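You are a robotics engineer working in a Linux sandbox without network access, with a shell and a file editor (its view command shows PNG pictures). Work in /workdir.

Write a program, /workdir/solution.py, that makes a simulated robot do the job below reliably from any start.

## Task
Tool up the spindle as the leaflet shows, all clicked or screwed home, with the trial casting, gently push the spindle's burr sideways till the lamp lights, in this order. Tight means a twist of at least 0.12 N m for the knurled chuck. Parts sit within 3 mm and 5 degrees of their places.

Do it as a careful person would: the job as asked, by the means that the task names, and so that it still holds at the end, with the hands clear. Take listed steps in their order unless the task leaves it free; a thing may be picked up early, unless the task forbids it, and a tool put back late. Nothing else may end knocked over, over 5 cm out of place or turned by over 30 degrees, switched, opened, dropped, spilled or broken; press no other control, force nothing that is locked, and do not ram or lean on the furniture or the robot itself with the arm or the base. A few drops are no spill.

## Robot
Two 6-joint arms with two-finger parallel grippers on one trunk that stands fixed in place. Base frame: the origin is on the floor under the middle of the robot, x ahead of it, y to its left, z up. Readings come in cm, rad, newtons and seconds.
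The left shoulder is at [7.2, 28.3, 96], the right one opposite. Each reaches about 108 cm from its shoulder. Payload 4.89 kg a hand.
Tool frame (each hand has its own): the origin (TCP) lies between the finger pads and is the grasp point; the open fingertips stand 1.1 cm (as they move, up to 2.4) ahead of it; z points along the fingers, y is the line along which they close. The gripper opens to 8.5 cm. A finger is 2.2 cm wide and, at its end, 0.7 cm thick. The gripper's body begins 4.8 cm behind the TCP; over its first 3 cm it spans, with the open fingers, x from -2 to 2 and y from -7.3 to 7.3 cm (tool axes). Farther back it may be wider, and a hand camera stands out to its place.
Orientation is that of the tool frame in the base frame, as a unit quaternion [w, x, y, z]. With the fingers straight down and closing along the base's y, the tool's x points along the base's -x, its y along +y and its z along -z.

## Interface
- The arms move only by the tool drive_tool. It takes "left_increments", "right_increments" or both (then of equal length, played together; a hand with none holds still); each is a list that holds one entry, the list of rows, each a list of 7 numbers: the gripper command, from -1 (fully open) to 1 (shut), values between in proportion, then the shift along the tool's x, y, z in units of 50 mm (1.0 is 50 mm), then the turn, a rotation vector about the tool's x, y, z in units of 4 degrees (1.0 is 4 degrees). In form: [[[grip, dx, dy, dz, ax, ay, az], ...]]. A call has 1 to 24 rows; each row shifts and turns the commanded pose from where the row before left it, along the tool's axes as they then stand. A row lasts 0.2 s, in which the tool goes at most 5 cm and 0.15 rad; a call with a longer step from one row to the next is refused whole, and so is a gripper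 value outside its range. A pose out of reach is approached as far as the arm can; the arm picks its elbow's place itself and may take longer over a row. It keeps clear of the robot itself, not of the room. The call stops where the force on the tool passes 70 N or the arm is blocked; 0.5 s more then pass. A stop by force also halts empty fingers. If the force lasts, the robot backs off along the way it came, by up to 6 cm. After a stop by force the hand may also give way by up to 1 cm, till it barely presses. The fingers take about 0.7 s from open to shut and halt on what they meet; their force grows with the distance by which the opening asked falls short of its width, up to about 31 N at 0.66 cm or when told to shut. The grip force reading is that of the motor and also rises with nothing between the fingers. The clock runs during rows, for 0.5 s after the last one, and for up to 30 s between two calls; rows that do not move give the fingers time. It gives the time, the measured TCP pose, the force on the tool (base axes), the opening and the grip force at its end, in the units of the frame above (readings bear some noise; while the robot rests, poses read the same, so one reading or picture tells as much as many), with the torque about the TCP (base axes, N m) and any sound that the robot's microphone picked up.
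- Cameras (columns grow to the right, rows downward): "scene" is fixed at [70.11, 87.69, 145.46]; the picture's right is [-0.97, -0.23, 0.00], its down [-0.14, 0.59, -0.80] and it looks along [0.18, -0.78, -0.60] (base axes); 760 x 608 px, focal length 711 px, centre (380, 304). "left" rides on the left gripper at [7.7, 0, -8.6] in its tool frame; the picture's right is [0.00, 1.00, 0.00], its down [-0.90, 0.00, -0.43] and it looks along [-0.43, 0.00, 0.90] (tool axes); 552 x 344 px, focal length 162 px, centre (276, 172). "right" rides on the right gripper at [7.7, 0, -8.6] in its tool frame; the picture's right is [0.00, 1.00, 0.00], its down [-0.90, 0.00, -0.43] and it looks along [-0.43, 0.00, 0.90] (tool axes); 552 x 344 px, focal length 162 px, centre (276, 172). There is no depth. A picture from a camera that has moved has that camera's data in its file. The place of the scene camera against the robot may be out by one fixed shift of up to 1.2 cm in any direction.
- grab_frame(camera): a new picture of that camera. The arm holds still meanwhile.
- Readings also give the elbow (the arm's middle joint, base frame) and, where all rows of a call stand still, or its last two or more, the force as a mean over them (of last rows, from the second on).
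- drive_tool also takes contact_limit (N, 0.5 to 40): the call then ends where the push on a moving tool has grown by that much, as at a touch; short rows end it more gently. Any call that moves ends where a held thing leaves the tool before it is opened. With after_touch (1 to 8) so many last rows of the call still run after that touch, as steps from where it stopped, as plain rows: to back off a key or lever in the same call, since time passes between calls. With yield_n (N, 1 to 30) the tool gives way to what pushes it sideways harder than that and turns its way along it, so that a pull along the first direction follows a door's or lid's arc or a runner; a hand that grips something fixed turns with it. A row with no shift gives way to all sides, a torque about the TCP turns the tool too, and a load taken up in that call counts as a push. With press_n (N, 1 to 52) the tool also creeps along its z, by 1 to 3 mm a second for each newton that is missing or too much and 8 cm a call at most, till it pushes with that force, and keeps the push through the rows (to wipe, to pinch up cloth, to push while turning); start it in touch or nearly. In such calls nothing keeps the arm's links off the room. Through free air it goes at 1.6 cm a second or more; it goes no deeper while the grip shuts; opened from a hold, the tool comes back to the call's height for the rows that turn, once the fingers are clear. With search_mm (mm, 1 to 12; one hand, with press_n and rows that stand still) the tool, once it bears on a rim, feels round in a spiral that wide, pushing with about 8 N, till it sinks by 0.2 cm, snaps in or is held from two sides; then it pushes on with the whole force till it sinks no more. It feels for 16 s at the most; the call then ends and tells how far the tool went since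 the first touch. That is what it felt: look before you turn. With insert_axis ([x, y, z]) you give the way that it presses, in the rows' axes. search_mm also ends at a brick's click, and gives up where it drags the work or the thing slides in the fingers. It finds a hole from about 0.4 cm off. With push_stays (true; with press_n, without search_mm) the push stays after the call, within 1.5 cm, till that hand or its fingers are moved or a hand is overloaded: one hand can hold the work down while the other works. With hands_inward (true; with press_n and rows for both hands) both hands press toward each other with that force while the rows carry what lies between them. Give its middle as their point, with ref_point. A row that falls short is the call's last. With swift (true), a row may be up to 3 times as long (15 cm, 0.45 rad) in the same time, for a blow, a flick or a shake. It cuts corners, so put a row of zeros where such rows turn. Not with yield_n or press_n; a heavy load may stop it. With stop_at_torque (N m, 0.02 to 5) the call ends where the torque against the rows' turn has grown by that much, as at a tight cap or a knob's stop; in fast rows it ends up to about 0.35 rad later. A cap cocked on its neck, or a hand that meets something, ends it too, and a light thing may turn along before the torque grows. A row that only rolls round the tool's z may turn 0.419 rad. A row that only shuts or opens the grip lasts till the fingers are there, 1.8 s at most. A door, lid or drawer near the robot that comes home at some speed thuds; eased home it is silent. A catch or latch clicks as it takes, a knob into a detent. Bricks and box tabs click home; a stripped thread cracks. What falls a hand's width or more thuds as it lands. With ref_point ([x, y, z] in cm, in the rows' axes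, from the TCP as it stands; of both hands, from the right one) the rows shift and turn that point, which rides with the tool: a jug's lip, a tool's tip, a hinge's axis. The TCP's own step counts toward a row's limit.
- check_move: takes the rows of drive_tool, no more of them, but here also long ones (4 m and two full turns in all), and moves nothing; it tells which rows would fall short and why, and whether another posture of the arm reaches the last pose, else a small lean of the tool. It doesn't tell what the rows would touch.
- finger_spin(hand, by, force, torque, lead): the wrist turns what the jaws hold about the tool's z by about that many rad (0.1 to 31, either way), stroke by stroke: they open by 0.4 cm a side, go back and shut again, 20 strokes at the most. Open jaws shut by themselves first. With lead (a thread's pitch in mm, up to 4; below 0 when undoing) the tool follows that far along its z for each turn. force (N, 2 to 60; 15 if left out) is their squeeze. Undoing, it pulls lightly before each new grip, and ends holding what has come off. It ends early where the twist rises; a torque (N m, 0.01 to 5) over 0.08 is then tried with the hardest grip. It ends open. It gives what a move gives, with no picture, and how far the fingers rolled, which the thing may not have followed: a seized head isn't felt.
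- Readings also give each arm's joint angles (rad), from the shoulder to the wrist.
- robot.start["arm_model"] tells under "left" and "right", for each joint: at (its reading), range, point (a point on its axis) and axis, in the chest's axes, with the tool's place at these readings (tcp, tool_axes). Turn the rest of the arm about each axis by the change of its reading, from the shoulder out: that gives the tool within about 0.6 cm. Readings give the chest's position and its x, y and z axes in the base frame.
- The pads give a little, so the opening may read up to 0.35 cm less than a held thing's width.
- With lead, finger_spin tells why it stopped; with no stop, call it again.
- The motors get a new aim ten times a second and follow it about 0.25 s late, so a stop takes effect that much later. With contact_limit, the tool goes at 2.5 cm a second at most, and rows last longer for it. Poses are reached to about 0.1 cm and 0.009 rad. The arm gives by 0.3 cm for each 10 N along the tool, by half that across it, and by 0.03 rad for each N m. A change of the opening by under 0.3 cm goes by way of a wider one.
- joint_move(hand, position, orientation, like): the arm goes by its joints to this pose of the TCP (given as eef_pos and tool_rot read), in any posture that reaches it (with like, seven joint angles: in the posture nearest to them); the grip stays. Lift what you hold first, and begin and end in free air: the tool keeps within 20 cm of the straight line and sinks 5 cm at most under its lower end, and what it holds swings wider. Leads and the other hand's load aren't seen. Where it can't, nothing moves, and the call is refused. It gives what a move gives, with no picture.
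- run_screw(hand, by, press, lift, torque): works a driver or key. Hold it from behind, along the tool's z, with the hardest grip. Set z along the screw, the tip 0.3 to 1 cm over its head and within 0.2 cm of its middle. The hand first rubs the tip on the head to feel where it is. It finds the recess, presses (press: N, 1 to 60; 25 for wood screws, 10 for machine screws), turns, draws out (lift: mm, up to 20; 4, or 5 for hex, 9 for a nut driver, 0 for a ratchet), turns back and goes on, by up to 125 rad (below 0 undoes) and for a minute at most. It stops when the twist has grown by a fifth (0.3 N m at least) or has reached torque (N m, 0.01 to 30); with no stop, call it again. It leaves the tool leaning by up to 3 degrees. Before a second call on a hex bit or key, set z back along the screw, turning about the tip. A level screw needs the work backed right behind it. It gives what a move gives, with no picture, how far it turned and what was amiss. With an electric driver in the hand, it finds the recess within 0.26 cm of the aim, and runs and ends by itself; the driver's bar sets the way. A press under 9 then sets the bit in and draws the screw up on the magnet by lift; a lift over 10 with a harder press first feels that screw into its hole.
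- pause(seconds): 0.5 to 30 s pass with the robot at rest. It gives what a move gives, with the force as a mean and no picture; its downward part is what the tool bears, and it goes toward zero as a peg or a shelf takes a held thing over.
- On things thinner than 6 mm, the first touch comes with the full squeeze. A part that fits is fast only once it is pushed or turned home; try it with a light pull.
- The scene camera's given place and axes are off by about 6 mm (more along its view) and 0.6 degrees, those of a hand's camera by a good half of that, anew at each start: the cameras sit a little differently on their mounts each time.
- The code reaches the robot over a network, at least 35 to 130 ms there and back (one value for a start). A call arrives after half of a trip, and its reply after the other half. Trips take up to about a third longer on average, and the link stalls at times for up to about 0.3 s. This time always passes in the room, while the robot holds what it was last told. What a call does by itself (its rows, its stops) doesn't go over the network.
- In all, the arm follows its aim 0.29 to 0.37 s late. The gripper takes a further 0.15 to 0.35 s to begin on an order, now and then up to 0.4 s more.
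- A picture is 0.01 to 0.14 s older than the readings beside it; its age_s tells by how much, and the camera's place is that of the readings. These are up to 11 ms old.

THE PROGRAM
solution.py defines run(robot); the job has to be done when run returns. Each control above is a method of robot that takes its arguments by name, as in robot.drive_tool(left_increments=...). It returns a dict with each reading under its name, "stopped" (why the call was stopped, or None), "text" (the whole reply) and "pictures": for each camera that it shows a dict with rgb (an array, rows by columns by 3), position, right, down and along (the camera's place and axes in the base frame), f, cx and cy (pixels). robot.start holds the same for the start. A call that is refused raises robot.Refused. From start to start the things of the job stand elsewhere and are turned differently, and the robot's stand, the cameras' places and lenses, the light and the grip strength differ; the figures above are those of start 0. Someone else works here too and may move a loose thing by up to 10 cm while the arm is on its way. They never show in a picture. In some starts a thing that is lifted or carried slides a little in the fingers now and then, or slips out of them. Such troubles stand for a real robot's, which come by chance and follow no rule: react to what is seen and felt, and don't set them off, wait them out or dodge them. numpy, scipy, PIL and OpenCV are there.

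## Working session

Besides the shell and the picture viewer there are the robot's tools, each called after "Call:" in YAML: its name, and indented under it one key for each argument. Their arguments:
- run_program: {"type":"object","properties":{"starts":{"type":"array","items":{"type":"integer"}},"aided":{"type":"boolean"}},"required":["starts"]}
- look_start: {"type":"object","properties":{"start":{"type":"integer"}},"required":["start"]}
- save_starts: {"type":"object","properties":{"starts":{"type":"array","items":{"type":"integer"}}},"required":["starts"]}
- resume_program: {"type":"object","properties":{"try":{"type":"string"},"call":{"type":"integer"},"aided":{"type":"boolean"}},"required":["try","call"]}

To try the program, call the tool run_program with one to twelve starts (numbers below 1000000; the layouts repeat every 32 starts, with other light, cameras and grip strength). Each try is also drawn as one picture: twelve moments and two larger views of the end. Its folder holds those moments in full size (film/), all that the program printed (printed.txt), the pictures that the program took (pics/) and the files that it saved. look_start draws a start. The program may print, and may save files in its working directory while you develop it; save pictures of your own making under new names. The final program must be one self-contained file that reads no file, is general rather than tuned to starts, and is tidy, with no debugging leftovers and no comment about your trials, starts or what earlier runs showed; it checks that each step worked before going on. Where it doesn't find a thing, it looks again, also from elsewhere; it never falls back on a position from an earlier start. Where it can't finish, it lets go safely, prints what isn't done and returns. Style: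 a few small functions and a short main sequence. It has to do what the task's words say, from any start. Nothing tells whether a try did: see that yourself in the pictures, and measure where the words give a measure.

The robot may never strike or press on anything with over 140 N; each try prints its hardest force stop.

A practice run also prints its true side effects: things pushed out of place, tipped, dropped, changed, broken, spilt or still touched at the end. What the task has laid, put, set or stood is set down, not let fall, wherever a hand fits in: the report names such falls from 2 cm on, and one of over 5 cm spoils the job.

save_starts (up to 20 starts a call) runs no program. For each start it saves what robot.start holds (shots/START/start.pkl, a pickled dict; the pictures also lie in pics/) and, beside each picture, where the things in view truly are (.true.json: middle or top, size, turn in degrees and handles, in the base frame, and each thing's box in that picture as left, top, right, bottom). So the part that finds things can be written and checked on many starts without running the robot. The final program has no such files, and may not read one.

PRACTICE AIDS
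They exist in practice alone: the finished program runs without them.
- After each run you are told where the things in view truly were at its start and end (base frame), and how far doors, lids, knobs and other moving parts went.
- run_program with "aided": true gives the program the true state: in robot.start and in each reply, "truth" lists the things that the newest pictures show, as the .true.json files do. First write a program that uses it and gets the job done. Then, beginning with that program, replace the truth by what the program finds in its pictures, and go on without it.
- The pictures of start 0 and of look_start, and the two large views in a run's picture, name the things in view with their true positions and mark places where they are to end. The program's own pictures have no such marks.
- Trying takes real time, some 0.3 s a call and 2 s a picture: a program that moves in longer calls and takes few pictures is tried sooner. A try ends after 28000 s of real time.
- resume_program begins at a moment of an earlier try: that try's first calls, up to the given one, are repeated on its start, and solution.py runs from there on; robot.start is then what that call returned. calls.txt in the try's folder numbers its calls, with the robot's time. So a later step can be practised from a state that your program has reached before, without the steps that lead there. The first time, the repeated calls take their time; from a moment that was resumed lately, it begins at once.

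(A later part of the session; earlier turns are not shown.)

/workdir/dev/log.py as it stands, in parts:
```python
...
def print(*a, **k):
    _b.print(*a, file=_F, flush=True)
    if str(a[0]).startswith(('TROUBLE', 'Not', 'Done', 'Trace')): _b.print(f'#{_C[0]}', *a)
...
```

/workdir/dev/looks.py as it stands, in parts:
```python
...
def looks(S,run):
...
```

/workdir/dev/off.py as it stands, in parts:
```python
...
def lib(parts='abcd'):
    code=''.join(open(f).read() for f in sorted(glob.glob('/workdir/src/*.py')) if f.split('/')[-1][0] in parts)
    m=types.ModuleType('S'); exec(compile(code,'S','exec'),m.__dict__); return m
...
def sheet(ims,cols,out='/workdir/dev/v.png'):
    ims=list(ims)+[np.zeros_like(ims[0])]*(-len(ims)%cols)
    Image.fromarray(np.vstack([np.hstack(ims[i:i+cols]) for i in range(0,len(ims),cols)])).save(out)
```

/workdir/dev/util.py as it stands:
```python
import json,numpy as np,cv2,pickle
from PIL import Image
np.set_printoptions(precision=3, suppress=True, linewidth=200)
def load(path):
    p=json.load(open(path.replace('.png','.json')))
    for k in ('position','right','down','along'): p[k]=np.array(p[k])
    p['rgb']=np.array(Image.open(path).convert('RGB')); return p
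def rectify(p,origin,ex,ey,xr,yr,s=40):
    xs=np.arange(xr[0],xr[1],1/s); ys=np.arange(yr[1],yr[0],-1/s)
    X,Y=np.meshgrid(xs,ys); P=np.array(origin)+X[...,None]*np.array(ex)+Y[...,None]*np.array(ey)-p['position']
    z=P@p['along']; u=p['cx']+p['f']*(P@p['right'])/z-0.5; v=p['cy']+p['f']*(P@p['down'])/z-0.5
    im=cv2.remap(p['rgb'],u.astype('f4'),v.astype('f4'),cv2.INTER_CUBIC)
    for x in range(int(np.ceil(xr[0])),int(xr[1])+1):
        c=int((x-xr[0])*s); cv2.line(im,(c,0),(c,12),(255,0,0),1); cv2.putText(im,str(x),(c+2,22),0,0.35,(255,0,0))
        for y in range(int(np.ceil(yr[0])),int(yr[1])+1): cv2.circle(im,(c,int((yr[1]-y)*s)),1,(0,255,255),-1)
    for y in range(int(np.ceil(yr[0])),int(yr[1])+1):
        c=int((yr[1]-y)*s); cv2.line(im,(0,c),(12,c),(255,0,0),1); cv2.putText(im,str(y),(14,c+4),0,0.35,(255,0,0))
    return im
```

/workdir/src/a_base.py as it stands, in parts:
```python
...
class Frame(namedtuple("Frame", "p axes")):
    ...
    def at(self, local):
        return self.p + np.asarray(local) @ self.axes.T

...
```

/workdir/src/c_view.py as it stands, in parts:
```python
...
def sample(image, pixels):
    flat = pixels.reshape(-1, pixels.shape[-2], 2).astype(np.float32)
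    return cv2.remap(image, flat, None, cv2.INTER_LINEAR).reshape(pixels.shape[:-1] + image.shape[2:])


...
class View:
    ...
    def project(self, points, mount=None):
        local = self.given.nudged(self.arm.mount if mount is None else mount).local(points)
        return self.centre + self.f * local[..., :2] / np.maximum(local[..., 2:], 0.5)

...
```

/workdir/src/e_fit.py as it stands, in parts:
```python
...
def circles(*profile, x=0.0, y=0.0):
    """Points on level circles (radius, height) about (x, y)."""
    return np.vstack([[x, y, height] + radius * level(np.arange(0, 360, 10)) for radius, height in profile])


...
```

```bash
cd /workdir && cat src/g_job.py; cat dev/log.py
```

```text
# ---------------------------------------------------------------- picking things up

# How a thing is held: its width there, the heights over its foot of the grip and of the pads' lowest corner, and the
# leans of the hand against its axis, best first.
Grip = namedtuple("Grip", "width height floor leans")
GRIPS = {
    "boot": Grip(5.15, 0.7, 0.17, (45, 37, -45)),
    "ring": Grip(5.8, 0.62, 0.17, (45, 37, -45)),
    "chuck": Grip(1.86, 2.3, 1.5, (45, 35, 25, 55, 65, 80, 95, -45, -75)),
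    "burr": Grip(1.62, 3.95, 2.35, (10, 0, 20, 60, 75, 90, -20, -50, -75)),
    "casting": Grip(4.1, 2.9, 1.8, (0, 10, 20, -10, -20, 30)),
}
# Heights on the spindle: where a part's foot first meets it, and where the foot is put.
ENTRY = {"boot": 18.9, "ring": 18.9, "chuck": 18.9, "burr": 21.1}
SEAT = {"boot": 9.9, "ring": 9.9, "chuck": 18.5, "burr": 19.3}
Load = namedtuple("Load", "name frame")
Grasp = namedtuple("Grasp", "heading lean depth slack")


def grip_pose(name, frame, grasp):
    """The pose that has the thing as deep in the pads as its shape and the bench top allow."""
    grip, axis = GRIPS[name], frame.axes[:, 2]
    tilt = wrap(grasp.lean - np.degrees(np.arctan2(axis @ level(grasp.heading), axis[2])))
    pose = Pose(frame.at([5 * (name == "casting"), 0, grip.height]), grasp.heading, tilt)
    reach, room, slant = finger_reach(grip.width), grip.height - grip.floor, np.abs(level(grasp.lean)[:2])
    from_tip, from_side = np.maximum(room * slant, min(1.1, room / slant.sum()))
    pose = pose.shifted(pose.frame.axes @ [np.sign(grasp.lean) * (1.1 - from_side), 0, min(from_tip, grasp.depth) - reach])
    tips = pose.frame.at([[-1.1, 0, reach], [1.1, 0, reach]])
    return pose.shifted(max(BENCH_TOP + 0.15 - tips[:, 2].min(), 0) * UP)


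def holding(held, foot, heading):
    """The pose that holds a thing upright with its foot at this point."""
    pose = Pose(foot, heading, np.degrees(np.arctan2(held.axes[0, 2], -held.axes[2, 2])))
    return pose.shifted(-pose.frame.axes @ held.p)


def fitting_heading(bench, arm, load, start):
    """The heading at which the arm, coming from this pose, best puts the part on the spindle; None if there is none."""
    feet = arm.spindle.at(np.outer([SEAT[load.name], ENTRY[load.name] + 10], UP))
    for heading in sorted(HEADINGS, key=lambda heading: abs(wrap(heading - start.heading))):
        poses = (holding(load.frame, foot, heading + swing) for foot in feet for swing in (-8, 8))
        if all(bench.clearance(arm, pose, 7, ["spindle", *SEAT]) > 1 and arm.roll_between(start, pose) < 200 for pose in poses):
            return heading
    return None


def grip_headings(name, frame):
    if name == "casting":
        return [bearing(frame.axes[:, 0]) + side for side in (-90, 90)]
    if abs(frame.axes[2, 2]) < 0.97:
        return [bearing(frame.axes[:, 2]) + side for side in (0, 180)]
    return HEADINGS


def free_grasps(bench, name, depth, slack):
    """The arms and grasps that touch nothing else, best first."""
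    frame, options = bench.things[name], []
    for arm, (rank, lean), heading in product(bench.arms, enumerate(GRIPS[name].leans), grip_headings(name, frame)):
        grasp = Grasp(heading, lean, depth, slack)
        pose = grip_pose(name, frame, grasp)
        gap = min(bench.clearance(arm, pose.shifted(lift * UP), GRIPS[name].width + slack, [name]) for lift in (0, 3, 7))
        if gap > 0.1:
            strain = np.linalg.norm(pose.p - arm.base) / 30 + abs(wrap(heading - bearing(pose.p - arm.base))) / 200
            options.append((0.3 * rank + 1.5 / min(gap, 2.5) + strain, arm, grasp))
    return [option[1:] for option in sorted(options, key=lambda option: option[0])]


def best_grasp(bench, name):
    """The best arm and grasp that can both fetch the thing and bring it to the spindle."""
    for depth, slack in ((2, 1.8), (0.7, 1.4), (0.35, 1.0)):
        for arm, grasp in free_grasps(bench, name, depth, slack):
            pose = grip_pose(name, bench.things[name], grasp)
            load = Load(name, pose.frame.relative(bench.things[name]))
            if name == "casting" or fitting_heading(bench, arm, load, pose) is not None:
                if bench.route(arm, arm.pose, pose.shifted(6 * UP)):
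                    return arm, grasp
    raise Trouble(f"no hand can take the {name}")


def check_grip(arm):
    if abs(arm.opening - GRIPS[arm.load.name].width) > 0.45:
        raise Trouble(f"the {arm.load.name} is not in the fingers as it should be")


def lower(arm, pose):
    """Go to a pose near things, stopping at a touch."""
    arm.follow(line(arm.pose, pose, step=0.5), contact_limit=4)
    if arm.stopped:
        raise Trouble(f"the {arm.side} hand touched something")


def rise(arm, height):
    arm.follow(line(arm.pose, arm.pose.at_height(max(BENCH_TOP + height, arm.frame.p[2])), step=2))


def pick(bench, name):
    """Take the thing off the bench, looking at it on the way down, and tell which arm holds it."""
    if name not in bench.things:
        raise Trouble(f"the {name} was not found")
    arm, grasp = best_grasp(bench, name)
    bench.travel(arm, grip_pose(name, bench.things[name], grasp).shifted(6 * UP))
    arm.jaws(GRIPS[name].width + grasp.slack)
    frame = bench.things.pop(name)
    for height in (3, 0.6, 0):
        share, frame = refined(name, [arm.look()], frame, ON_BENCH, (6, 3, 2))
        if share < 0.35:
            raise Trouble(f"the {name} is not where it was")
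        pose = grip_pose(name, frame, grasp).shifted(height * UP)
        lower(arm, pose) if height else arm.settle(pose)
    if name != "casting" or name not in bench.places:
        bench.places[name] = frame
    arm.jaws(0)
    arm.load = Load(name, arm.frame.relative(frame))
    check_grip(arm)
    arm.follow(line(arm.pose, arm.pose.shifted(5 * UP), step=2))
    check_grip(arm)
    inspect_load(arm)
    return arm


def inspect_load(arm):
    """See how the thing sits in the fingers: where it was gripped, unless it has clearly slid."""
    name, views, frame = arm.load.name, [arm.look()], arm.frame.carry(arm.load.frame)
    axes = standing(frame.p, arm.pose.heading).axes
    kept = refined(name, views, frame, np.array([0.1, 0.1, 0, 0.03 * (name == "burr"), 0, 0]), (4, 2, 2), axes)
    slid = refined(name, views, frame, np.array([0.4, 0.1, 0.4, 0.05, 0.15, 0.02]), (10, 6, 3, 2), axes)
    arm.load = Load(name, arm.frame.relative((slid if slid.share > kept.share + 0.25 else kept).frame))


def creep(arm, force, **how):
    """Press the held thing down till it snaps in or sinks no further."""
    before, arm.heard = np.inf, ""
    while "snap" not in arm.heard and arm.frame.p[2] < before - 0.1 and not arm.stopped:
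        before = arm.frame.p[2]
        arm.press(force, -UP, 10, **how)


def let_go(arm):
    name, arm.load = arm.load.name, None
    arm.jaws(GRIPS[name].width + 1.8)


def set_down(bench, arm):
    """Put the held thing where it was taken from, and let go once the bench bears it."""
    def over_place(height):
        return pose_of(bench.places[name].carry(arm.load.frame.inverse())).shifted(height * UP)

    name = arm.load.name
    if np.linalg.norm(arm.frame.p - over_place(0).p) > 1:
        bench.travel(arm, over_place(8))
        inspect_load(arm)
        arm.follow(line(arm.pose, over_place(1.5), step=0.5), contact_limit=3)
        arm.hold_still()
        for force in (3, 14) if name == "casting" else (2,):
            creep(arm, force)
    bench.things[name] = bench.places[name]
    let_go(arm)
    rise(arm, 14)


# ---------------------------------------------------------------- the steps of the job

def foot_height(arm):
    return arm.frame.carry(arm.load.frame).p[2] - BENCH_TOP


def touch_down(arm, heading, offset, **how):
    """Let the held part down on the spindle, so far off its axis, and tell how low its foot gets."""
    clear = ENTRY[arm.load.name] + 1.5
    for _ in range(20):
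        if foot_height(arm) < clear:
            arm.press(4, UP, 6)
    for height in (clear + 0.4, clear):
        arm.settle(holding(arm.load.frame, arm.spindle.at(height * UP) + offset, heading))
    creep(arm, 4, **how)
    check_grip(arm)
    return foot_height(arm)


def feel_around(heading):
    """Where to try a part: on the spindle's axis first, then a little to each side."""
    return [0 * UP, *(0.22 * level(heading + np.arange(0, 360, 60))), 0.45 * level(heading), -0.45 * level(heading), 0 * UP]


def click_home(arm, heading):
    name = arm.load.name
    how, offsets = ({}, feel_around(heading)) if name == "burr" else ({"yield_n": 1.5}, feel_around(heading)[:3])
    for offset in offsets:
        if touch_down(arm, heading, offset, **how) < ENTRY[name] - 0.5:
            for force in (7, 10):
                if "snap" not in arm.heard:
                    creep(arm, force, **how)
        if "snap" in arm.heard:
            return
    raise Trouble(f"the {name} did not click home")


def seat_on_thread(arm, heading):
    """Feel the rim of the thread with the held chuck, then find where the chuck sinks in below that."""
    rim = touch_down(arm, heading, 0.45 * level(heading + 90))
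    for offset in feel_around(heading):
        height = touch_down(arm, heading, offset)
        if height < rim - 0.25:
            return
        rim = max(rim, height)
    raise Trouble("the chuck did not find its thread")


def put_on(bench, name, seat=click_home):
    """Take a part to the spindle, seat it and let go."""
    arm = pick(bench, name)
    heading = fitting_heading(bench, arm, arm.load, arm.pose)
    if heading is None:
        raise Trouble(f"the {name} cannot be brought to the spindle as it is held")
    bench.travel(arm, holding(arm.load.frame, arm.spindle.at((ENTRY[name] + 3) * UP), heading))
    check_grip(arm)
    arm.look()
    seat(arm, heading)
    let_go(arm)
    rise(arm, 29)
    arm.look()
    bench.loose.remove(name)
    bench.things[name] = standing(arm.spindle.at(SEAT[name] * UP))


def screw_on(bench, name):
    """Seat the chuck, take it from above by its knurl and turn it tight."""
    if name in bench.loose:
        put_on(bench, name, seat_on_thread)
    options = [(arm, Pose(arm.spindle.at(20.6 * UP), heading, 0)) for arm in bench.arms for heading in HEADINGS]
    options = [(arm, pose) for arm, pose in options if bench.clearance(arm, pose.shifted(6 * UP), 4.5) > 1]
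    arm, pose = min(options, key=lambda o: np.linalg.norm(o[1].p - o[0].base) + abs(wrap(o[1].heading - 180)) / 20)
    bench.travel(arm, pose.shifted(6 * UP))
    arm.jaws(4.2)
    arm.settle(pose.shifted(3 * UP))
    arm.settle(pose)
    for _ in range(4):
        arm.call("finger_spin", hand=arm.side, by=20, force=15, torque=0.18, lead=1.25)
        if "twist" in str(arm.stopped):
            break
    tight = "twist" in str(arm.stopped)
    arm.jaws(4.2)
    rise(arm, 29)
    arm.look()
    if not tight:
        raise Trouble("the chuck did not come tight")


def lamp_is_lit(arm):
    view = arm.look()
    pixels = view.project(arm.spindle.at([7.4, -0.8, 3.6] + circles((0.1, 0), (0.3, 0))))
    return np.median(sample(view.dark, pixels)) < 0.2


def pushing(arm, heading, gap):
    """The pose that has the held casting's long edge this far short of the burr's ball."""
    pose = holding(arm.load.frame, np.zeros(3), heading)
    boss = pose.frame.carry(arm.load.frame).at([5, 0, 0.6])
    return pose.shifted(arm.spindle.at(23.3 * UP) - (5.8 + gap) * level(heading) - boss)


def push_burr(bench, name):
    """Push the burr sideways with the casting's edge until the lamp lights, and put the casting back."""
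    arm = pick(bench, name)
    to_lamp = bearing(arm.spindle.axes[:, 0])
    heading = next(h for h in sorted(HEADINGS, key=lambda h: abs(wrap(h - to_lamp)))[:19]
                   if bench.clearance(arm, pushing(arm, h, 5), 4) > 2.2 and bench.route(arm, arm.pose, pushing(arm, h, 5)))
    bench.travel(arm, pushing(arm, heading, 5))
    inspect_load(arm)
    lower(arm, pushing(arm, heading, 0.8))
    for force in (4, 4, 5, 7):
        arm.press(force, level(heading), 12)
        check_grip(arm)
        if lamp_is_lit(arm):
            break
    else:
        raise Trouble("the lamp did not light")
    arm.follow(line(arm.pose, pushing(arm, heading, 5), step=1))
    set_down(bench, arm)


def empty_hands(bench):
    """Put down whatever is held, and lift the hands clear."""
    for arm in bench.arms:
        arm.hold_still()
        if arm.load and arm.opening > EMPTY:
            set_down(bench, arm)
        arm.load = None
        rise(arm, 14)
        arm.jaws(0)


def insist(bench, step, name):
    for _ in range(5):
        try:
            return step(bench, name)
        except Trouble as trouble:
            print("TROUBLE", trouble)
            empty_hands(bench)
            search(bench)
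    step(bench, name)


def run(robot):
    bench = Bench(robot)
    survey(bench)
    for step, name in ((put_on, "boot"), (put_on, "ring"), (screw_on, "chuck"), (put_on, "burr"), (push_burr, "casting")):
        insist(bench, step, name)
    for arm in bench.arms:
        bench.move(arm, arm.rest)
    print("Done")


# ======== development logging
import time as _time, traceback as _tb
import builtins as _b, pickle as _pk
_F = open('log.txt', 'w'); _LOOKS = []
def print(*a, **k):
    _b.print(*a, file=_F, flush=True)
    if str(a[0]).startswith(('TROUBLE', 'Not', 'Done', 'Trace')): _b.print(f'#{_C[0]}', *a)
np.set_printoptions(precision=2, suppress=True, linewidth=220)
_N = dict(boot='rubber boot', ring='clamp ring', chuck='knurled chuck', burr='round burr', casting='trial casting', spindle='test spindle')
_H = dict(boot=1.6, ring=0.55, chuck=1.58, burr=2.37, casting=2.3, spindle=5.45)
_T, _C = {}, [0]
def _err(name, frame):
    t = _T.get(_N.get(name))
    if t is None or frame is None: return 'no truth'
    return f"err {frame.at(_H[name] * UP) - t['centre']} tilt est {np.degrees(np.arccos(np.clip(frame.axes[2, 2], -1, 1))):.1f} true {t.get('tilt')}"
def _call(self, control, **arguments):
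    r = getattr(self.robot, control)(**arguments); self.read(r); _C[0] += 1
    extra = [l for l in r['text'].split('\n') if not l.startswith(("left_", "right_", "chest", "t:", "right joints", "left joints"))]
    how = ' '.join(f'{k[:5]}={v}' for k, v in arguments.items() if k in ('press_n', 'yield_n', 'search_mm', 'contact_limit', 'by', 'torque'))
    if self.load or extra or how:
        n = len(arguments.get(self.side + '_increments', [[]])[0])
        foot = '' if not self.load else f"foot {self.frame.carry(self.load.frame).p - self.spindle.p}"
        print(f"  #{_C[0]} t{r['t']:.1f} {self.side[0]} {control[:5]}{n} {how or ''} p{self.frame.p} h{self.pose.heading:.0f} t{self.pose.tilt:.0f} F{self.force} w{self.opening} {foot}", ' / '.join(extra))
    if control == 'finger_spin': print('   keys', [k for k in r if not k.startswith(('left', 'right'))])
    return r
def _look(self):
    r = self.robot.grab_frame(camera=self.side); _C[0] += 1
    _T.clear(); _T.update({t['name']: t for t in r.get('truth') or []})
    if self.load:
        t = _T.get(_N[self.load.name])
        if t: print(f"  #{_C[0]} look: held {self.load.name} true-spindle {np.array(t['centre']) - _S[0] if _S[0] is not None else ''} tilt {t.get('tilt')} in tool {self.frame.local(np.array(t['centre']))}")
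    elif self.spindle is not None and np.linalg.norm((self.frame.p - self.spindle.p)[:2]) < 4:
        print(f"  #{_C[0]} look:", [(k, t['centre'], t.get('tilt')) for k, t in _T.items() if np.linalg.norm((np.array(t['centre']) - self.spindle.p)[:2]) < 3 and 'gimbal' not in k], [t['now'] for t in _T.values() if 'now' in t])
    if 'test spindle' in _T: _S[0] = np.array(_T['test spindle']['centre']) * [1, 1, 0] + 74 * UP
    pic = r["pictures"][self.side]
    _LOOKS.append(dict(call=_C[0], side=self.side, frame=tuple(self.frame), opening=self.opening, mount=self.mount.copy(), colour=self.bench_colour,
                       load=self.load and (self.load.name, tuple(self.load.frame)), spindle=self.spindle and tuple(self.spindle), truth=dict(_T),
                       position=list(pic['position']), by=_tb.extract_stack()[-2].name))
    return View(self, pic)
_S = [None]
Arm.call, Arm.look = _call, _look
def _wrap(fname, after):
    f = globals()[fname]
    def g(*a, **k):
        r = f(*a, **k); after(r, *a, **k); return r
    globals()[fname] = g
_wrap('refined', lambda r, name, views, *a, **k: len(views) == 1 and _tb.extract_stack()[-3].name in ('pick', 'inspect_load') and print(f"  #{_C[0]} fit {name} share {r.share:.2f}", _err(name, r.frame)))
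_wrap('calibrate', lambda r, arm, *a: print('calib', arm.side, round(r[1], 2), r[0].p - (_S[0] if _S[0] is not None else 0), arm.mount * [1, 1, 1, 57, 57, 57]))
_wrap('locate', lambda r, name, *a: print('locate', name, round(r.share, 2), r.frame and r.frame.p, r.frame and r.frame.axes[:, 2]))
_wrap('best_grasp', lambda r, bench, name: print(f'#{_C[0]} grasp', name, r[0].side, round(r[1].heading), r[1].lean, r[1].depth))
_run = run
def run(robot):
    try: _run(robot)
    except Exception: print(_tb.format_exc())
    _pk.dump(_LOOKS, open('looks.pkl', 'wb'))
```

```bash
cd /workdir && ls dev runs | head -150; cat dev/sub.py dev/mk.py dev/fake.py dev/dig.py
```

```text
dev:
dig.py
e1.py
e10.py
e11.py
e12.py
e13.py
e14.py
e15.py
e2.py
e3.py
e4.py
e5.py
e6.py
e7.py
e8.py
e9.py
f0.txt
f1.txt
fake.py
lib0.py
log.py
looks.py
m0.png
m1.png
m2.png
m3.png
mk.py
mont.py
off.py
s1.py
s2.py
sub.py
t1.py
t10.py
t11.py
t12.py
t13.py
t14.py
t15.py
t16.py
t17.py
t18.py
t19.py
t2.py
t3.py
t4.py
t5.py
t6.py
t7.py
t8.py
t9.py
tab.py
util.py
v.png
x1.py
x2.py
x3.py
x4.py
z.png

runs:
002_start1
004_start0
005_start1
006_start1
007_start1
008_start1
009_start1
010_start1
011_start1
012_start1
013_start1
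014_start1
015_start1
016_start1
017_start1
018_start0
018_start1
018_start2
018_start3
019_start0
019_start2
019_start4
019_start6
020_start13
020_start16
020_start2
021_start4
022_start4
023_start1
023_start4
024_start1
025_start1
026_start1
027_start2
027_start20
027_start24
027_start29
027_start5
027_start9
028_start15
028_start16
028_start2
028_start20
028_start21
028_start24
028_start27
028_start9
029_start15
030_start24
031_start24
032_start24
033_start24
034_start24
def sub(f,a,b,n=1):
    f='/workdir/'+f; s=open(f).read(); assert s.count(a)==n,(f,a,s.count(a)); open(f,'w').write(s.replace(a,b))
"mk.py RUN CALL SCRIPT: solution.py = src + log + bench state rebuilt from the run + script (defines go(bench))"
from looks import *
import base64,zlib
def state(run,call):
    S=lib('abcdefg'); L=looks(S,run)
    arms={s:[l for l in L if l['side']==s and l['call']<=call][-1] for s in('left','right')}
    V=[l['view']() for l in L[:4]]; area=S.bench_area(V); known={}
    for n in('spindle','casting','leaflet'): known[n]=S.spots(n,V,area,known)[0]
    known['spindle']=sp=S.Frame(*arms['left']['spindle']); known['block']=S.standing(sp.p+[11.5,-29,0],90)
    T={}
    for l in L:
        if l['call']<=call: T.update(l['truth'])
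    loose=[]
    for n in('boot','ring','chuck','burr','casting'):
        t=T[N[n]]; on=np.linalg.norm(np.array(t['centre'][:2])-sp.p[:2])<1
        known[n]=S.standing(sp.at(S.SEAT[n]*S.UP)) if on else S.standing([*t['centre'][:2],74],t['yaw'])
        if not on: loose.append(n)
    ls=lambda f:[np.asarray(x).tolist() for x in f]
    return dict(area=np.packbits(area).tobytes(),shape=area.shape,things={n:ls(f) for n,f in known.items()},loose=loose,
        arms={s:dict(mount=l['mount'].tolist(),colour=l['colour'].tolist(),spindle=ls(l['spindle'])) for s,l in arms.items()})
if __name__=='__main__':
    run,call,script=sys.argv[1],int(sys.argv[2]),sys.argv[3]
    st=state('/workdir/runs/'+run,call); s0=pickle.load(open('/workdir/shots/0/start.pkl','rb'))
    st['model']={s:{'point':np.asarray(s0['arm_model'][s]['point']).tolist()} for s in('left','right')}
    code=''.join(open(f).read() for f in sorted(glob.glob('/workdir/src/*.py')))+open('/workdir/dev/log.py').read()
    code+=f"\nimport base64,zlib\n_ST=_pk.loads(zlib.decompress(base64.b64decode({base64.b64encode(zlib.compress(pickle.dumps(st)))!r})))\n"+'''
def _run(robot):
    robot.start.setdefault('arm_model',_ST['model']); b=Bench(robot); F=lambda f:Frame(np.array(f[0]),np.array(f[1]))
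    b.area=np.unpackbits(np.frombuffer(_ST['area'],np.uint8))[:np.prod(_ST['shape'])].reshape(_ST['shape'])>0
    b.things={n:F(f) for n,f in _ST['things'].items()}; b.loose=_ST['loose']
    for a in b.arms:
        q=_ST['arms'][a.side]; a.mount,a.bench_colour,a.spindle=np.array(q['mount']),np.array(q['colour']),F(q['spindle'])
    _S[0]=b.things['spindle'].p; go(b)
'''+open('/workdir/dev/'+script).read()
    open('/workdir/solution.py','w').write(code); print(st['loose'],{n:np.round(f[0],1) for n,f in st['things'].items()})
"kinematic stand-in for checking the planner without the simulator"
from off import *
from scipy.spatial.transform import Rotation
import traceback
S=lib('abcdefgh')
N=dict(boot='rubber boot',ring='clamp ring',chuck='knurled chuck',burr='round burr',casting='trial casting',spindle='test spindle')
LEAF={0:(115.7,29.5,-15),2:(115.2,30.5,-12),4:(114.8,24.1,6),13:(110.5,29,-12),16:(94.6,32.5,11),29:(99.3,37.6,6),30:(104.2,20.6,1),6:(103.4,36.1,-1)}
def world(start,rng):
    T=truth(start); W={n:S.standing([*T[k]['centre'][:2],74],T[k]['yaw']) for n,k in N.items()}
    W['block']=S.standing(W['spindle'].p+[11.5,-29,0],90)
    if start%32==2: W['burr']=S.Frame(np.array([92.56,-35.03,74.03]),S.turned(np.radians(51.7)*S.level(S.bearing([0.19,0.76])+90)))
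    for _ in range(1000):
        x,y,h=LEAF.get(start%32) or (rng.uniform(94,116),rng.uniform(20,38),rng.uniform(-15,12))
        W['leaflet']=L=S.standing([x,y,74],h)
        if start%32 in LEAF or all(S.distance(S.BULK['leaflet'],L.local(S.spheres(S.BULK[n],W[n])[:,:3])).min()>4 for n in N): break
    return W
class Robot:
    def __init__(s,start,W):
        s.start=pickle.load(open(f'/workdir/shots/{start%32}/start.pkl','rb')); s.r=dict(s.start); s.rows=0; s.W=W
    def set(s,side,p,R):
        s.r[side+'_eef_pos']=p; x,y,z,w=Rotation.from_matrix(R).as_quat(); s.r[side+'_tool_rot']=[w,x,y,z]
    def drive_tool(s,**k):
        for side in('left','right'):
            if side+'_increments' in k:
                w,x,y,z=s.r[side+'_tool_rot']; R=Rotation.from_quat([x,y,z,w]).as_matrix(); p=np.array(s.r[side+'_eef_pos'],float)
                for row in k[side+'_increments'][0]:
                    assert np.linalg.norm(row[1:4])<=1 and np.radians(4*np.linalg.norm(row[4:]))<=0.15,row
                    p=p+R@np.array(row[1:4])*5; R=R@S.turned(np.radians(4*np.array(row[4:]))); s.rows+=1
                    s.r[side+'_grip_width']=4.25*(1-row[0])
                s.set(side,p,R)
        return dict(s.r,text='heard: snap',stopped=None)
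    def joint_move(s,hand,position,orientation):
        s.r[hand+'_eef_pos']=position; s.r[hand+'_tool_rot']=orientation; return dict(s.r,stopped=None)
    def finger_spin(s,**k): return dict(s.r,stopped='twist')
    def pause(s,**k): return dict(s.r,stopped=None)
def td(arm,heading,offset,**k):
    n=arm.load.name; h=S.SEAT[n]+(0.4 if offset.any() else 0)
    arm.settle(S.holding(arm.load.frame,arm.spindle.at(h*S.UP),heading)); return h
def patch(W):
    S.Arm.look=lambda self: types.SimpleNamespace(arm=self)
    S.bench_area=lambda v:None
    S.spots=lambda name,*a:[W[name]]
    S.locate=lambda name,v,r:S.Sighting(1,W[name])
    S.refined=lambda name,v,f,*a,**k:S.Sighting(1,f)
    S.calibrate=lambda arm,v,f:(f,1)
    S.check_grip=lambda arm:None; S.EMPTY=-1; S.touch_down=td; S.creep=lambda *a,**k:None; S.lamp_is_lit=lambda arm:True
_bg=S.best_grasp
def bg(bench,name,*a):
    r=_bg(bench,name,*a); G.append(f'{name} {r[0].side[0]}{r[1].heading:.0f}/{r[1].lean}/{r[1].depth}'); return r
S.best_grasp=bg
if __name__=='__main__':
    for start in map(int,sys.argv[1:]) if sys.argv[1:] else range(32):
        W=world(start,np.random.default_rng(start)); patch(W); rob=Robot(start,W); G=[]; t=time.time()
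        try: S.run(rob); msg='ok'
        except Exception as e: msg=repr(e)+' '+' '.join(f.name for f in traceback.extract_tb(e.__traceback__)[2:])
        print(start,rob.rows,round(time.time()-t,1),G,msg,flush=True)
import sys,re,numpy as np
for d in sys.argv[1:]:
    print('==',d); out=[]; last=None
    for l in open(d+'/log.txt'):
        if m:=re.match(r'#(\d+) grasp (\w+) (\w+) (\S+) (\S+ \S+)',l): out.append(f"\n #{m[1]} {m[2]} {m[3][0]} h{float(m[4]):.0f} l{m[5]}:"); last=None
        elif m:=re.search(r'#(\d+) look: held.* tilt (\S+) in tool \[(.*)\]',l):
            p=np.array(m[3].split(),float)
            if last is not None and np.linalg.norm(p-last)>0.25: out.append(f"SLID#{m[1]}{np.round(p-last,1)} tilt{m[2]}")
            elif last is None: out.append(f"held{np.round(p,1)} tilt{m[2]}")
            last=p
        elif l.startswith('TROUBLE'): out.append(l.strip())
        elif 'heard' in l or 'stopped' in l or 'rolled' in l:
            out.append(l.split()[0]+' '+' '.join(re.findall(r'(?:heard|stopped|rolled): [^/\n]{1,32}',l)).strip())
    print(' '.join(out).replace('heard: ','').replace('stopped: the twist at the wrist rose to t','tight')[1:])
```

View /workdir/start0/pics/000_scene.png

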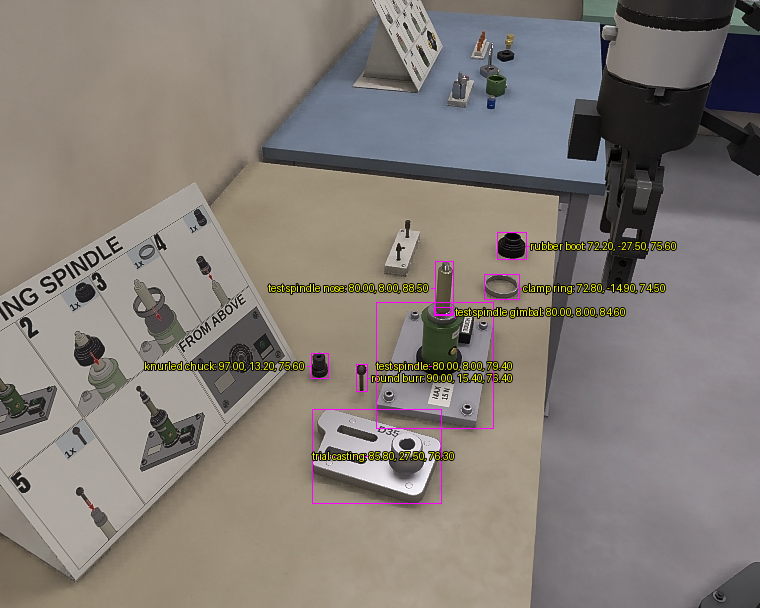

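```bash
cd /workdir && python dev/dig.py runs/028_start2 runs/028_start24 runs/028_start20 runs/028_start15; cat dev/off.py dev/looks.py
```

```text
== runs/028_start2
 #59 boot r h-10 l45 2: held[-0.1  0.   1. ] tilt0 #89 snap 
 #92 ring r h10 l45 2: held[-0.9  0.1  1.6] tilt0 #118 snap 
 #121 chuck r h-10 l35 2: held[-1.1  0.   2.3] tilt0 SLID#137[-0.3 -0.1  0.2] tilt5 #156 rolled: 18.675 keys  #157 rolled: 6.301  tight keys  
 #160 burr r h75 l60 0.35: held[-1.  -0.1  2.7] tilt52 #182 snap 
 #185 casting l h-75 l0 2: held[ 1.4 -4.8  2.3] tilt6 SLID#199[-0.2  0.1  0.9] tilt19 SLID#204[-0.4 -0.1  0.6] tilt35 SLID#208[-0.5  0.   0.3] tilt51 TROUBLE the lamp did not light #213 
== runs/028_start24
 #59 boot r h50 l45 2: held[-0.  -0.   1.1] tilt0 #87 snap 
 #90 ring r h30 l45 2: TROUBLE the ring is not where it was 
 #124 ring r h80 l45 2: held[-0.8 -0.1  1.7] tilt0 #150 snap 
 #153 chuck r h50 l45 2: held[-6.2  1.6  3.2] tilt33 #165  TROUBLE the chuck has left the hand 
 #190 chuck r h40 l35 2: held[-0.9 -0.1  2.3] tilt1 #203 thud TROUBLE the chuck has left the hand TROUBLE no hand can take the chuck TROUBLE no hand can take the chuck TROUBLE no hand can take the chuck
== runs/028_start20
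 #59 boot r h-20 l45 2: held[-0.   0.   1.1] tilt1 #85 snap 
 #88 ring r h20 l45 2: held[-0.8  0.   1.6] tilt0 #114 snap 
 #117 chuck r h10 l45 2: held[-1.1  0.   2.3] tilt1 #151 rolled: 18.675 keys  #152 rolled: 6.388  tight keys  
 #155 burr l h-50 l10 2: held[-0.3  0.   2.4] tilt1 #173 snap 
 #176 casting l h-12 l0 2: held[-1.6  4.7  2.5] tilt9 TROUBLE the left arm has no free way
== runs/028_start15
 #58 boot r h20 l45 2: held[-0.1 -0.   1. ] tilt0 #85 snap 
 #88 ring r h10 l45 2: held[-0.8  0.   1.6] tilt0 #112 snap 
 #115 chuck r h50 l45 2: held[-1.2 -0.   2.1] tilt0 #149 rolled: 17.977 keys  #150 rolled: 7.069  tight keys  
 #153 burr r h80 l60 2: held[-1.1 -0.   2. ] tilt2 #172 snap 
 #175 casting l h64 l0 2: held[-1.  -4.9  1.6] tilt1
"offline helpers: fake arms and views from saved pictures"
import sys,glob,json,types,pickle,time
sys.path.insert(0,'/workdir/dev')
import numpy as np,cv2
from util import load,Image
def lib(parts='abcd'):
    code=''.join(open(f).read() for f in sorted(glob.glob('/workdir/src/*.py')) if f.split('/')[-1][0] in parts)
    m=types.ModuleType('S'); exec(compile(code,'S','exec'),m.__dict__); return m
NOM=None
def views_of(S,files,opening=0.0,arms=None):
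    st=pickle.load(open('/workdir/shots/0/start.pkl','rb'))
    rob=types.SimpleNamespace(start=st)
    if arms is None: arms={s:S.Arm(rob,s) for s in('left','right')}
    out=[]
    for f in files:
        side=f.split('_')[-1][:-4]; a=arms[side]; p=load(f)
        a0=S.Arm(rob,side); q=st['pictures'][side]
        lens=a0.frame.relative(S.Frame(np.array(q['position']),np.column_stack([q[k] for k in('right','down','along')])))
        cam=S.Frame(p['position'],np.column_stack([p[k] for k in('right','down','along')]))
        a.frame=cam.carry(lens.relative(S.Frame(np.zeros(3),np.eye(3)))); a.opening=opening
        v=S.View(a,p); v.file=f; v.raw=p['rgb']; out.append(v)
    return out,arms
def truth(start):
    T={}
    for f in glob.glob(f'/workdir/shots/{start%32}/pics/*.true.json'):
        for t in json.load(open(f))['things']: T[t['name']]=t
    return T
def overlay(S,v,solids,frame,reach=2,zoom=5,size=(180,130),feature=None,gain=1):
    pts,n,tg,stg=S.edges(v,solids,frame,reach); stg=stg*0.08
    px=v.project(frame.at(pts)); c=(px.min(0)+px.max(0))/2 if len(px) else v.project(frame.p)
    o=c-np.array(size)/2
    M=np.array([[zoom,0,-o[0]*zoom],[0,zoom,-o[1]*zoom]],float)
    src=v.raw if feature is None else np.dstack([np.clip(getattr(v,feature)*200+40,0,255).astype('u1')]*3)
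    im=cv2.warpAffine(np.clip(src*float(gain),0,255).astype('u1'),M,(size[0]*zoom,size[1]*zoom),flags=cv2.INTER_CUBIC)
    for a,b,s in zip(px,tg,stg):
        cv2.circle(im,tuple(((a-o)*zoom).round().astype(int)),1,(0,255,0),-1)
        if s>0.03: cv2.circle(im,tuple(((b-o)*zoom).round().astype(int)),1,(255,0,0),-1)
    return im
def sheet(ims,cols,out='/workdir/dev/v.png'):
    ims=list(ims)+[np.zeros_like(ims[0])]*(-len(ims)%cols)
    Image.fromarray(np.vstack([np.hstack(ims[i:i+cols]) for i in range(0,len(ims),cols)])).save(out)
"offline access to the looks of a run"
from off import *
def looks(S,run):
    L=pickle.load(open(run+'/looks.pkl','rb'))
    files=[f for f in sorted(glob.glob(run+'/pics/*.png')) if not f.split('/')[-1].startswith('000') and 'scene' not in f]
    pos={f:np.array(json.load(open(f[:-4]+'.json'))['position']) for f in files}
    st=pickle.load(open('/workdir/shots/0/start.pkl','rb')); rob=types.SimpleNamespace(start=st); i=0
    for l in L:
        j=next((j for j in range(i,len(files)) if np.linalg.norm(pos[files[j]]-l['position'])<0.02),None)
        if j is None: l['file']=None; continue
        i=j+1; l['file']=files[j]
    def view(l):
        a=S.Arm(rob,l['side']); a.frame=S.Frame(*l['frame']); a.opening=l['opening']; a.mount=l['mount']; a.bench_colour=l['colour']
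        a.spindle=l['spindle'] and S.Frame(*l['spindle']); a.load=l['load'] and S.Load(l['load'][0],S.Frame(*l['load'][1]))
        p=load(l['file']); v=S.View(a,p); v.raw=p['rgb']; v.file=l['file']; return v
    for l in L: l['view']=(lambda l=l:view(l))
    return [l for l in L if l['file']]
N=dict(boot='rubber boot',ring='clamp ring',chuck='knurled chuck',burr='round burr',casting='trial casting',spindle='test spindle')
H=dict(boot=1.6,ring=0.55,chuck=1.58,burr=2.37,casting=2.3,spindle=5.45)
np.set_printoptions(precision=2,suppress=True,linewidth=200)
```

```bash
cd /workdir && grep -n "casting" runs/028_start20/log.txt | head; sed -n '/grasp casting/,$p' runs/028_start20/log.txt | cut -c1-220 | head -70; sed -n '/grasp casting/,$p' runs/028_start15/log.txt | cut -c1-220 | head -50
```

```text
3:locate casting 0.86 [90.84 31.28 74.  ] [0. 0. 1.]
102:#176 grasp casting left -12 0 2
103:  #180 fit casting share 0.83 err [ 0.07 -0.06  0.  ] tilt est 0.0 true 0
105:  #182 fit casting share 0.76 err [ 0.07 -0.05  0.  ] tilt est 0.0 true 0
107:  #184 fit casting share 0.69 err [ 0.07 -0.08  0.  ] tilt est 0.0 true 0
109:  #188 look: held casting true-spindle [ 5.3 23.6  6.5] tilt 9 in tool [-1.65  4.71  2.49]
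110:  #188 fit casting share 0.18 err [ 0.42 -0.39  0.75] tilt est 0.3 true 9
111:  #188 fit casting share 0.87 err [-0.26 -0.11 -0.16] tilt est 6.8 true 9
113:  #190 look: held casting true-spindle [-4.6 12.  25.3] tilt 5 in tool [-1.72  4.67  2.52]
114:  #190 fit casting share 0.44 err [-0.23  0.19 -0.12] tilt est 0.7 true 5
#176 grasp casting left -12 0 2
  #180 fit casting share 0.83 err [ 0.07 -0.06  0.  ] tilt est 0.0 true 0
  #181 t450.4 l drive6 conta=4 p[92.75 35.93 81.08] h-12 t-0 F[0.2 0.8 0.3] w5.94  
  #182 fit casting share 0.76 err [ 0.07 -0.05  0.  ] tilt est 0.0 true 0
  #183 t452.2 l drive5 conta=4 p[92.8  35.79 78.71] h-12 t0 F[0.  0.9 0.5] w5.94  
  #184 fit casting share 0.69 err [ 0.07 -0.08  0.  ] tilt est 0.0 true 0
  #187 t456.7 l drive3  p[92.92 35.83 83.02] h-12 t0 F[-0.3 -1.3 -6.6] w3.82 foot [ 6.   23.23  4.95] 
  #188 look: held casting true-spindle [ 5.3 23.6  6.5] tilt 9 in tool [-1.65  4.71  2.49]
  #188 fit casting share 0.18 err [ 0.42 -0.39  0.75] tilt est 0.3 true 9
  #188 fit casting share 0.87 err [-0.26 -0.11 -0.16] tilt est 6.8 true 9
  #189 t460.5 l drive14  p[ 85.08  18.03 101.61] h-90 t-6 F[-0.5  0.7 -6.5] w3.82 foot [-4.79 12.16 22.89] 
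  #190 look: held casting true-spindle [-4.6 12.  25.3] tilt 5 in tool [-1.72  4.67  2.52]
  #190 fit casting share 0.44 err [-0.23  0.19 -0.12] tilt est 0.7 true 5
  #190 fit casting share 0.69 err [-0.07 -0.01  0.1 ] tilt est 1.6 true 5
  #191 t463.4 l drive9 conta=4 p[ 84.85  14.03 101.02] h-90 t-7 F[ 0.6 -0.1 -6.2] w3.82 foot [-4.81  8.05 22.53] 
  #192 t466.4 l drive12 press=4 p[ 84.94  13.47 101.02] h-90 t-7 F[-0.9  3.5 -5.9] w3.82 foot [-4.72  7.5  22.54] 
  #193 look: held casting true-spindle [-4.8  7.4 24.7] tilt 4 in tool [-1.63  4.74  2.54]
  #194 t468.1 l drive5  p[ 84.86  18.06 101.09] h-90 t-7 F[-0.5  0.  -6.4] w3.82 foot [-4.83 12.07 22.63] 
TROUBLE the left arm has no free way
  #198 t472.0 l drive1  p[ 84.84  18.01 101.06] h-90 t-7 F[ 0.4  0.1 -6.4] w3.82 foot [-4.85 12.02 22.6 ] 
Traceback (most recent call last):
  File "solution.py", line 945, in insist
    return step(bench, name)
  File "solution.py", line 928, in push_burr
    set_down(bench, arm)
    ~~~~~~~~^^^^^^^^^^^^
  File "solution.py", line 799, in set_down
    bench.travel(arm, over_place(8))
    ~~~~~~~~~~~~^^^^^^^^^^^^^^^^^^^^
  File "solution.py", line 550, in travel
    self.move(arm, goal)
    ~~~~~~~~~^^^^^^^^^^^
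  File "solution.py", line 555, in move
    raise Trouble(f"the {arm.side} arm has no free way")
<run_path>.Trouble: the left arm has no free way

During handling of the above exception, another exception occurred:

Traceback (most recent call last):
  File "solution.py", line 1015, in run
    try: _run(robot)
         ~~~~^^^^^^^
  File "solution.py", line 957, in run
    insist(bench, step, name)
    ~~~~~~^^^^^^^^^^^^^^^^^^^
  File "solution.py", line 948, in insist
    empty_hands(bench)
    ~~~~~~~~~~~^^^^^^^
  File "solution.py", line 936, in empty_hands
    set_down(bench, arm)
    ~~~~~~~~^^^^^^^^^^^^
  File "solution.py", line 799, in set_down
    bench.travel(arm, over_place(8))
    ~~~~~~~~~~~~^^^^^^^^^^^^^^^^^^^^
  File "solution.py", line 550, in travel
    self.move(arm, goal)
    ~~~~~~~~~^^^^^^^^^^^
  File "solution.py", line 555, in move
    raise Trouble(f"the {arm.side} arm has no free way")
<run_path>.Trouble: the left arm has no free way

#175 grasp casting left 64 0 2
  #179 fit casting share 0.82 err [ 0.01 -0.07  0.  ] tilt est 0.0 true 0
  #180 t452.5 l drive6 conta=4 p[79.38 30.65 81.03] h64 t-0 F[-1.2  0.7  0.7] w5.95  
  #181 fit casting share 0.81 err [ 0.01 -0.08  0.  ] tilt est 0.0 true 0
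  #182 t454.4 l drive5 conta=4 p[79.26 30.62 78.63] h64 t-0 F[ 0.5 -0.7 -0.2] w5.95  
  #183 fit casting share 0.79 err [ 0.01 -0.06  0.  ] tilt est 0.0 true 0
  #186 t459.3 l drive3  p[79.4  30.67 83.05] h64 t0 F[-0.5  0.7 -6.5] w4.01 foot [-0.49 33.97  5.06] 
  #187 look: held casting true-spindle [-0.5 33.9  7.4] tilt 1 in tool [-1.05 -4.94  1.64]
  #187 fit casting share 0.62 err [ 0.03 -0.03 -0.04] tilt est 0.5 true 1
  #187 fit casting share 0.72 err [0.09 0.04 0.19] tilt est 2.9 true 1
  #188 t465.6 l drive24  p[76.11 13.38 97.12] h-134 t1 F[-0.2 -0.3 -6.6] w4.01 foot [ 5.33 12.74 19.1 ] 
  #189 t467.7 l drive7  p[ 75.2    8.7  100.82] h-90 t0 F[ 0.  -0.8 -6.7] w4.01 foot [ 5.1  11.79 22.81] 
  #190 look: held casting true-spindle [ 5.1 11.7 25.1] tilt 0 in tool [-1.   -4.91  1.69]
  #190 fit casting share 0.60 err [ 0.03 -0.07  0.01] tilt est 0.2 true 0
  #190 fit casting share 0.69 err [ 0.01 -0.13  0.23] tilt est 3.6 true 0
  #191 t470.6 l drive9 conta=4 p[ 74.97   4.54 100.71] h-90 t-0 F[ 0.  -0.3 -5.9] w4.01 foot [ 4.92  7.52 22.72] 
  #192 t473.7 l drive12 press=4 p[ 74.96   3.53 100.75] h-90 t-0 F[-1.5  3.6 -5.5] w4.01 foot [ 4.91  6.53 22.77] 
  #193 look: held casting true-spindle [ 4.9  6.6 25.1] tilt 0 in tool [-1.06 -4.94  1.65]
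  #194 t475.7 l drive6  p[ 74.89   8.68 100.71] h-90 t-0 F[ 0.  -0.2 -7.4] w4.01 foot [ 4.84 11.66 22.71] 
  #195 t481.4 l drive24  p[78.4  25.95 89.34] h109 t0 F[ 0.5  0.8 -6.5] w4.01 foot [-0.99 25.54 11.34] 
  #196 t483.5 l drive7  p[79.36 30.67 86.23] h64 t0 F[-0.7  0.4 -6.8] w4.01 foot [-0.51 34.01  8.24] 
  #197 look: held casting true-spindle [-0.5 33.9 10.6] tilt 0 in tool [-0.99 -4.92  1.62]
  #197 fit casting share 0.52 err [-0.04 -0.1  -0.06] tilt est 0.3 true 0
  #197 fit casting share 0.64 err [-0.03 -0.06  0.09] tilt est 3.1 true 0
  #198 t487.6 l drive14 conta=3 p[79.42 30.77 79.57] h64 t0 F[ 0.4 -0.2 -6.8] w4.01 foot [-0.48 34.02  1.59] 
  #199 t488.5 l drive1  p[79.41 30.77 79.57] h64 t0 F[ 0.4 -0.2 -6.1] w4.01 foot [-0.49 34.02  1.59] 
  #200 t491.3 l drive10 press=3 p[79.41 30.83 78.26] h64 t0 F[-0.4  1.2 -6.6] w4.01 foot [-0.49 34.08  0.28] 
  #201 t494.0 l drive10 press=3 p[79.4  30.84 78.01] h64 t0 F[-0.5  0.1 -5.1] w4.01 foot [-0.49 34.1   0.02] 
  #202 t496.7 l drive10 press=3 p[79.37 30.86 78.  ] h64 t0 F[ 0.5  0.2 -2.6] w4.01 foot [-0.51 34.11 -0.  ] 
  #203 t499.5 l drive10 press=14 p[79.49 30.85 77.95] h63 t0 F[-3.9 -0.4  8.2] w4.01 foot [-0.4  34.13 -0.03] 
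Done
```

```bash
cd /workdir && cat > dev/t20.py <<'E'
from looks import *
S=lib('abcdefg'); ims=[]
for run in sorted(glob.glob('/workdir/runs/02[78]_*')):
    try: L=looks(S,run)
    except Exception as e: print(run,e); continue
    for l in L:
        if l['load'] and l['load'][0]=='casting' and np.linalg.norm((l['frame'][0]-l['spindle'][0])[:2])<15:
            v=l['view'](); px=v.project(v.arm.spindle.at([7.4,-0.8,3.6]+S.circles((0.1,0),(0.3,0))))
            print(run[-11:],l['call'],l['by'],px.mean(0),'dark %.2f green %.2f'%(np.median(S.sample(v.dark,px)),np.median(S.sample(v.green,px))),np.median(S.sample(v.raw,px),axis=0),l['colour'])
            c=px.mean(0).astype(int); im=np.pad(v.raw,((60,60),(60,60),(0,0)))[c[1]+60-20:c[1]+60+20,c[0]+60-20:c[0]+60+20]
            if im.shape[:2]==(40,40): ims.append(cv2.resize(im,None,fx=4,fy=4,interpolation=cv2.INTER_CUBIC))
sheet(ims,8)
E
cd dev && python t20.py
```

```text
027_start20 204 inspect_load [281.9   17.78] dark 0.59 green -0.01 [59.5 57.  51.5] [176.81 163.85 142.44]
027_start20 207 lamp_is_lit [281.67  68.47] dark 0.00 green 0.25 [193. 250. 208.] [176.81 163.85 142.44]
027_start29 231 inspect_load [279.    18.41] dark 0.00 green -0.02 [134. 137. 134.] [147.47 135.55 116.  ]
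027_start29 234 lamp_is_lit [279.97  59.56] dark 0.00 green 0.37 [159. 227. 178.] [147.47 135.55 116.  ]
/027_start5 181 inspect_load [281.06  16.16] dark 0.00 green -0.02 [165.5 163.  159.5] [165.99 147.69 126.89]
/027_start5 184 lamp_is_lit [279.47  58.41] dark 0.00 green 0.19 [201. 241. 212.] [165.99 147.69 126.89]
/027_start9 209 inspect_load [279.88  32.55] dark 0.57 green -0.02 [66.  60.  55.5] [164.38 150.95 129.01]
/027_start9 212 lamp_is_lit [281.61  70.73] dark 0.00 green 0.10 [220. 254. 235.] [164.38 150.95 129.01]
028_start15 190 inspect_load [280.82  16.42] dark 0.02 green -0.01 [151.5 153.5 152.5] [161.05 147.28 129.09]
028_start15 193 lamp_is_lit [279.53  56.53] dark 0.00 green 0.18 [189. 231. 207.] [161.05 147.28 129.09]
028_start16 188 inspect_load [279.    21.46] dark 0.00 green -0.01 [189.5 188.5 181. ] [195.38 176.   152.5 ]
028_start16 191 lamp_is_lit [279.81  58.74] dark 0.00 green 0.08 [231.  255.  237.5] [195.38 176.   152.5 ]
/028_start2 199 inspect_load [282.74  34.54] dark 0.47 green -0.03 [89.5 78.  67. ] [176.05 158.34 127.11]
/028_start2 202 lamp_is_lit [283.72  77.36] dark 0.46 green 0.05 [77. 87. 70.] [176.05 158.34 127.11]
/028_start2 204 lamp_is_lit [284.06  82.04] dark 0.45 green 0.06 [75. 87. 68.] [176.05 158.34 127.11]
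/028_start2 206 lamp_is_lit [284.26  83.7 ] dark 0.50 green 0.06 [68. 80. 62.] [176.05 158.34 127.11]
/028_start2 208 lamp_is_lit [284.06  90.39] dark 0.54 green 0.08 [63. 77. 57.] [176.05 158.34 127.11]
028_start20 190 inspect_load [283.24  -4.05] dark 0.00 green 0.00 [0. 0. 0.] [176.88 163.97 142.48]
028_start20 193 lamp_is_lit [282.45  33.28] dark 0.00 green 0.24 [181. 236. 195.] [176.88 163.97 142.48]
028_start21 227 inspect_load [286.17   6.25] dark 0.37 green -0.03 [92.  83.5 81. ] [156.42 142.96 125.5 ]
028_start21 230 lamp_is_lit [282.05  54.4 ] dark 0.00 green 0.44 [168. 248. 188.] [156.42 142.96 125.5 ]
028_start27 191 inspect_load [280.5   17.73] dark 0.00 green -0.02 [161. 166. 164.] [158.92 147.49 128.42]
028_start27 194 lamp_is_lit [281.05  56.17] dark 0.00 green 0.19 [203. 255. 231.] [158.92 147.49 128.42]
/028_start9 225 inspect_load [280.56  32.96] dark 0.54 green -0.02 [71.5 63.5 58.5] [164.35 150.84 129.  ]
/028_start9 228 lamp_is_lit [281.3   71.95] dark 0.00 green 0.09 [222. 255. 238.] [164.35 150.84 129.  ]
```

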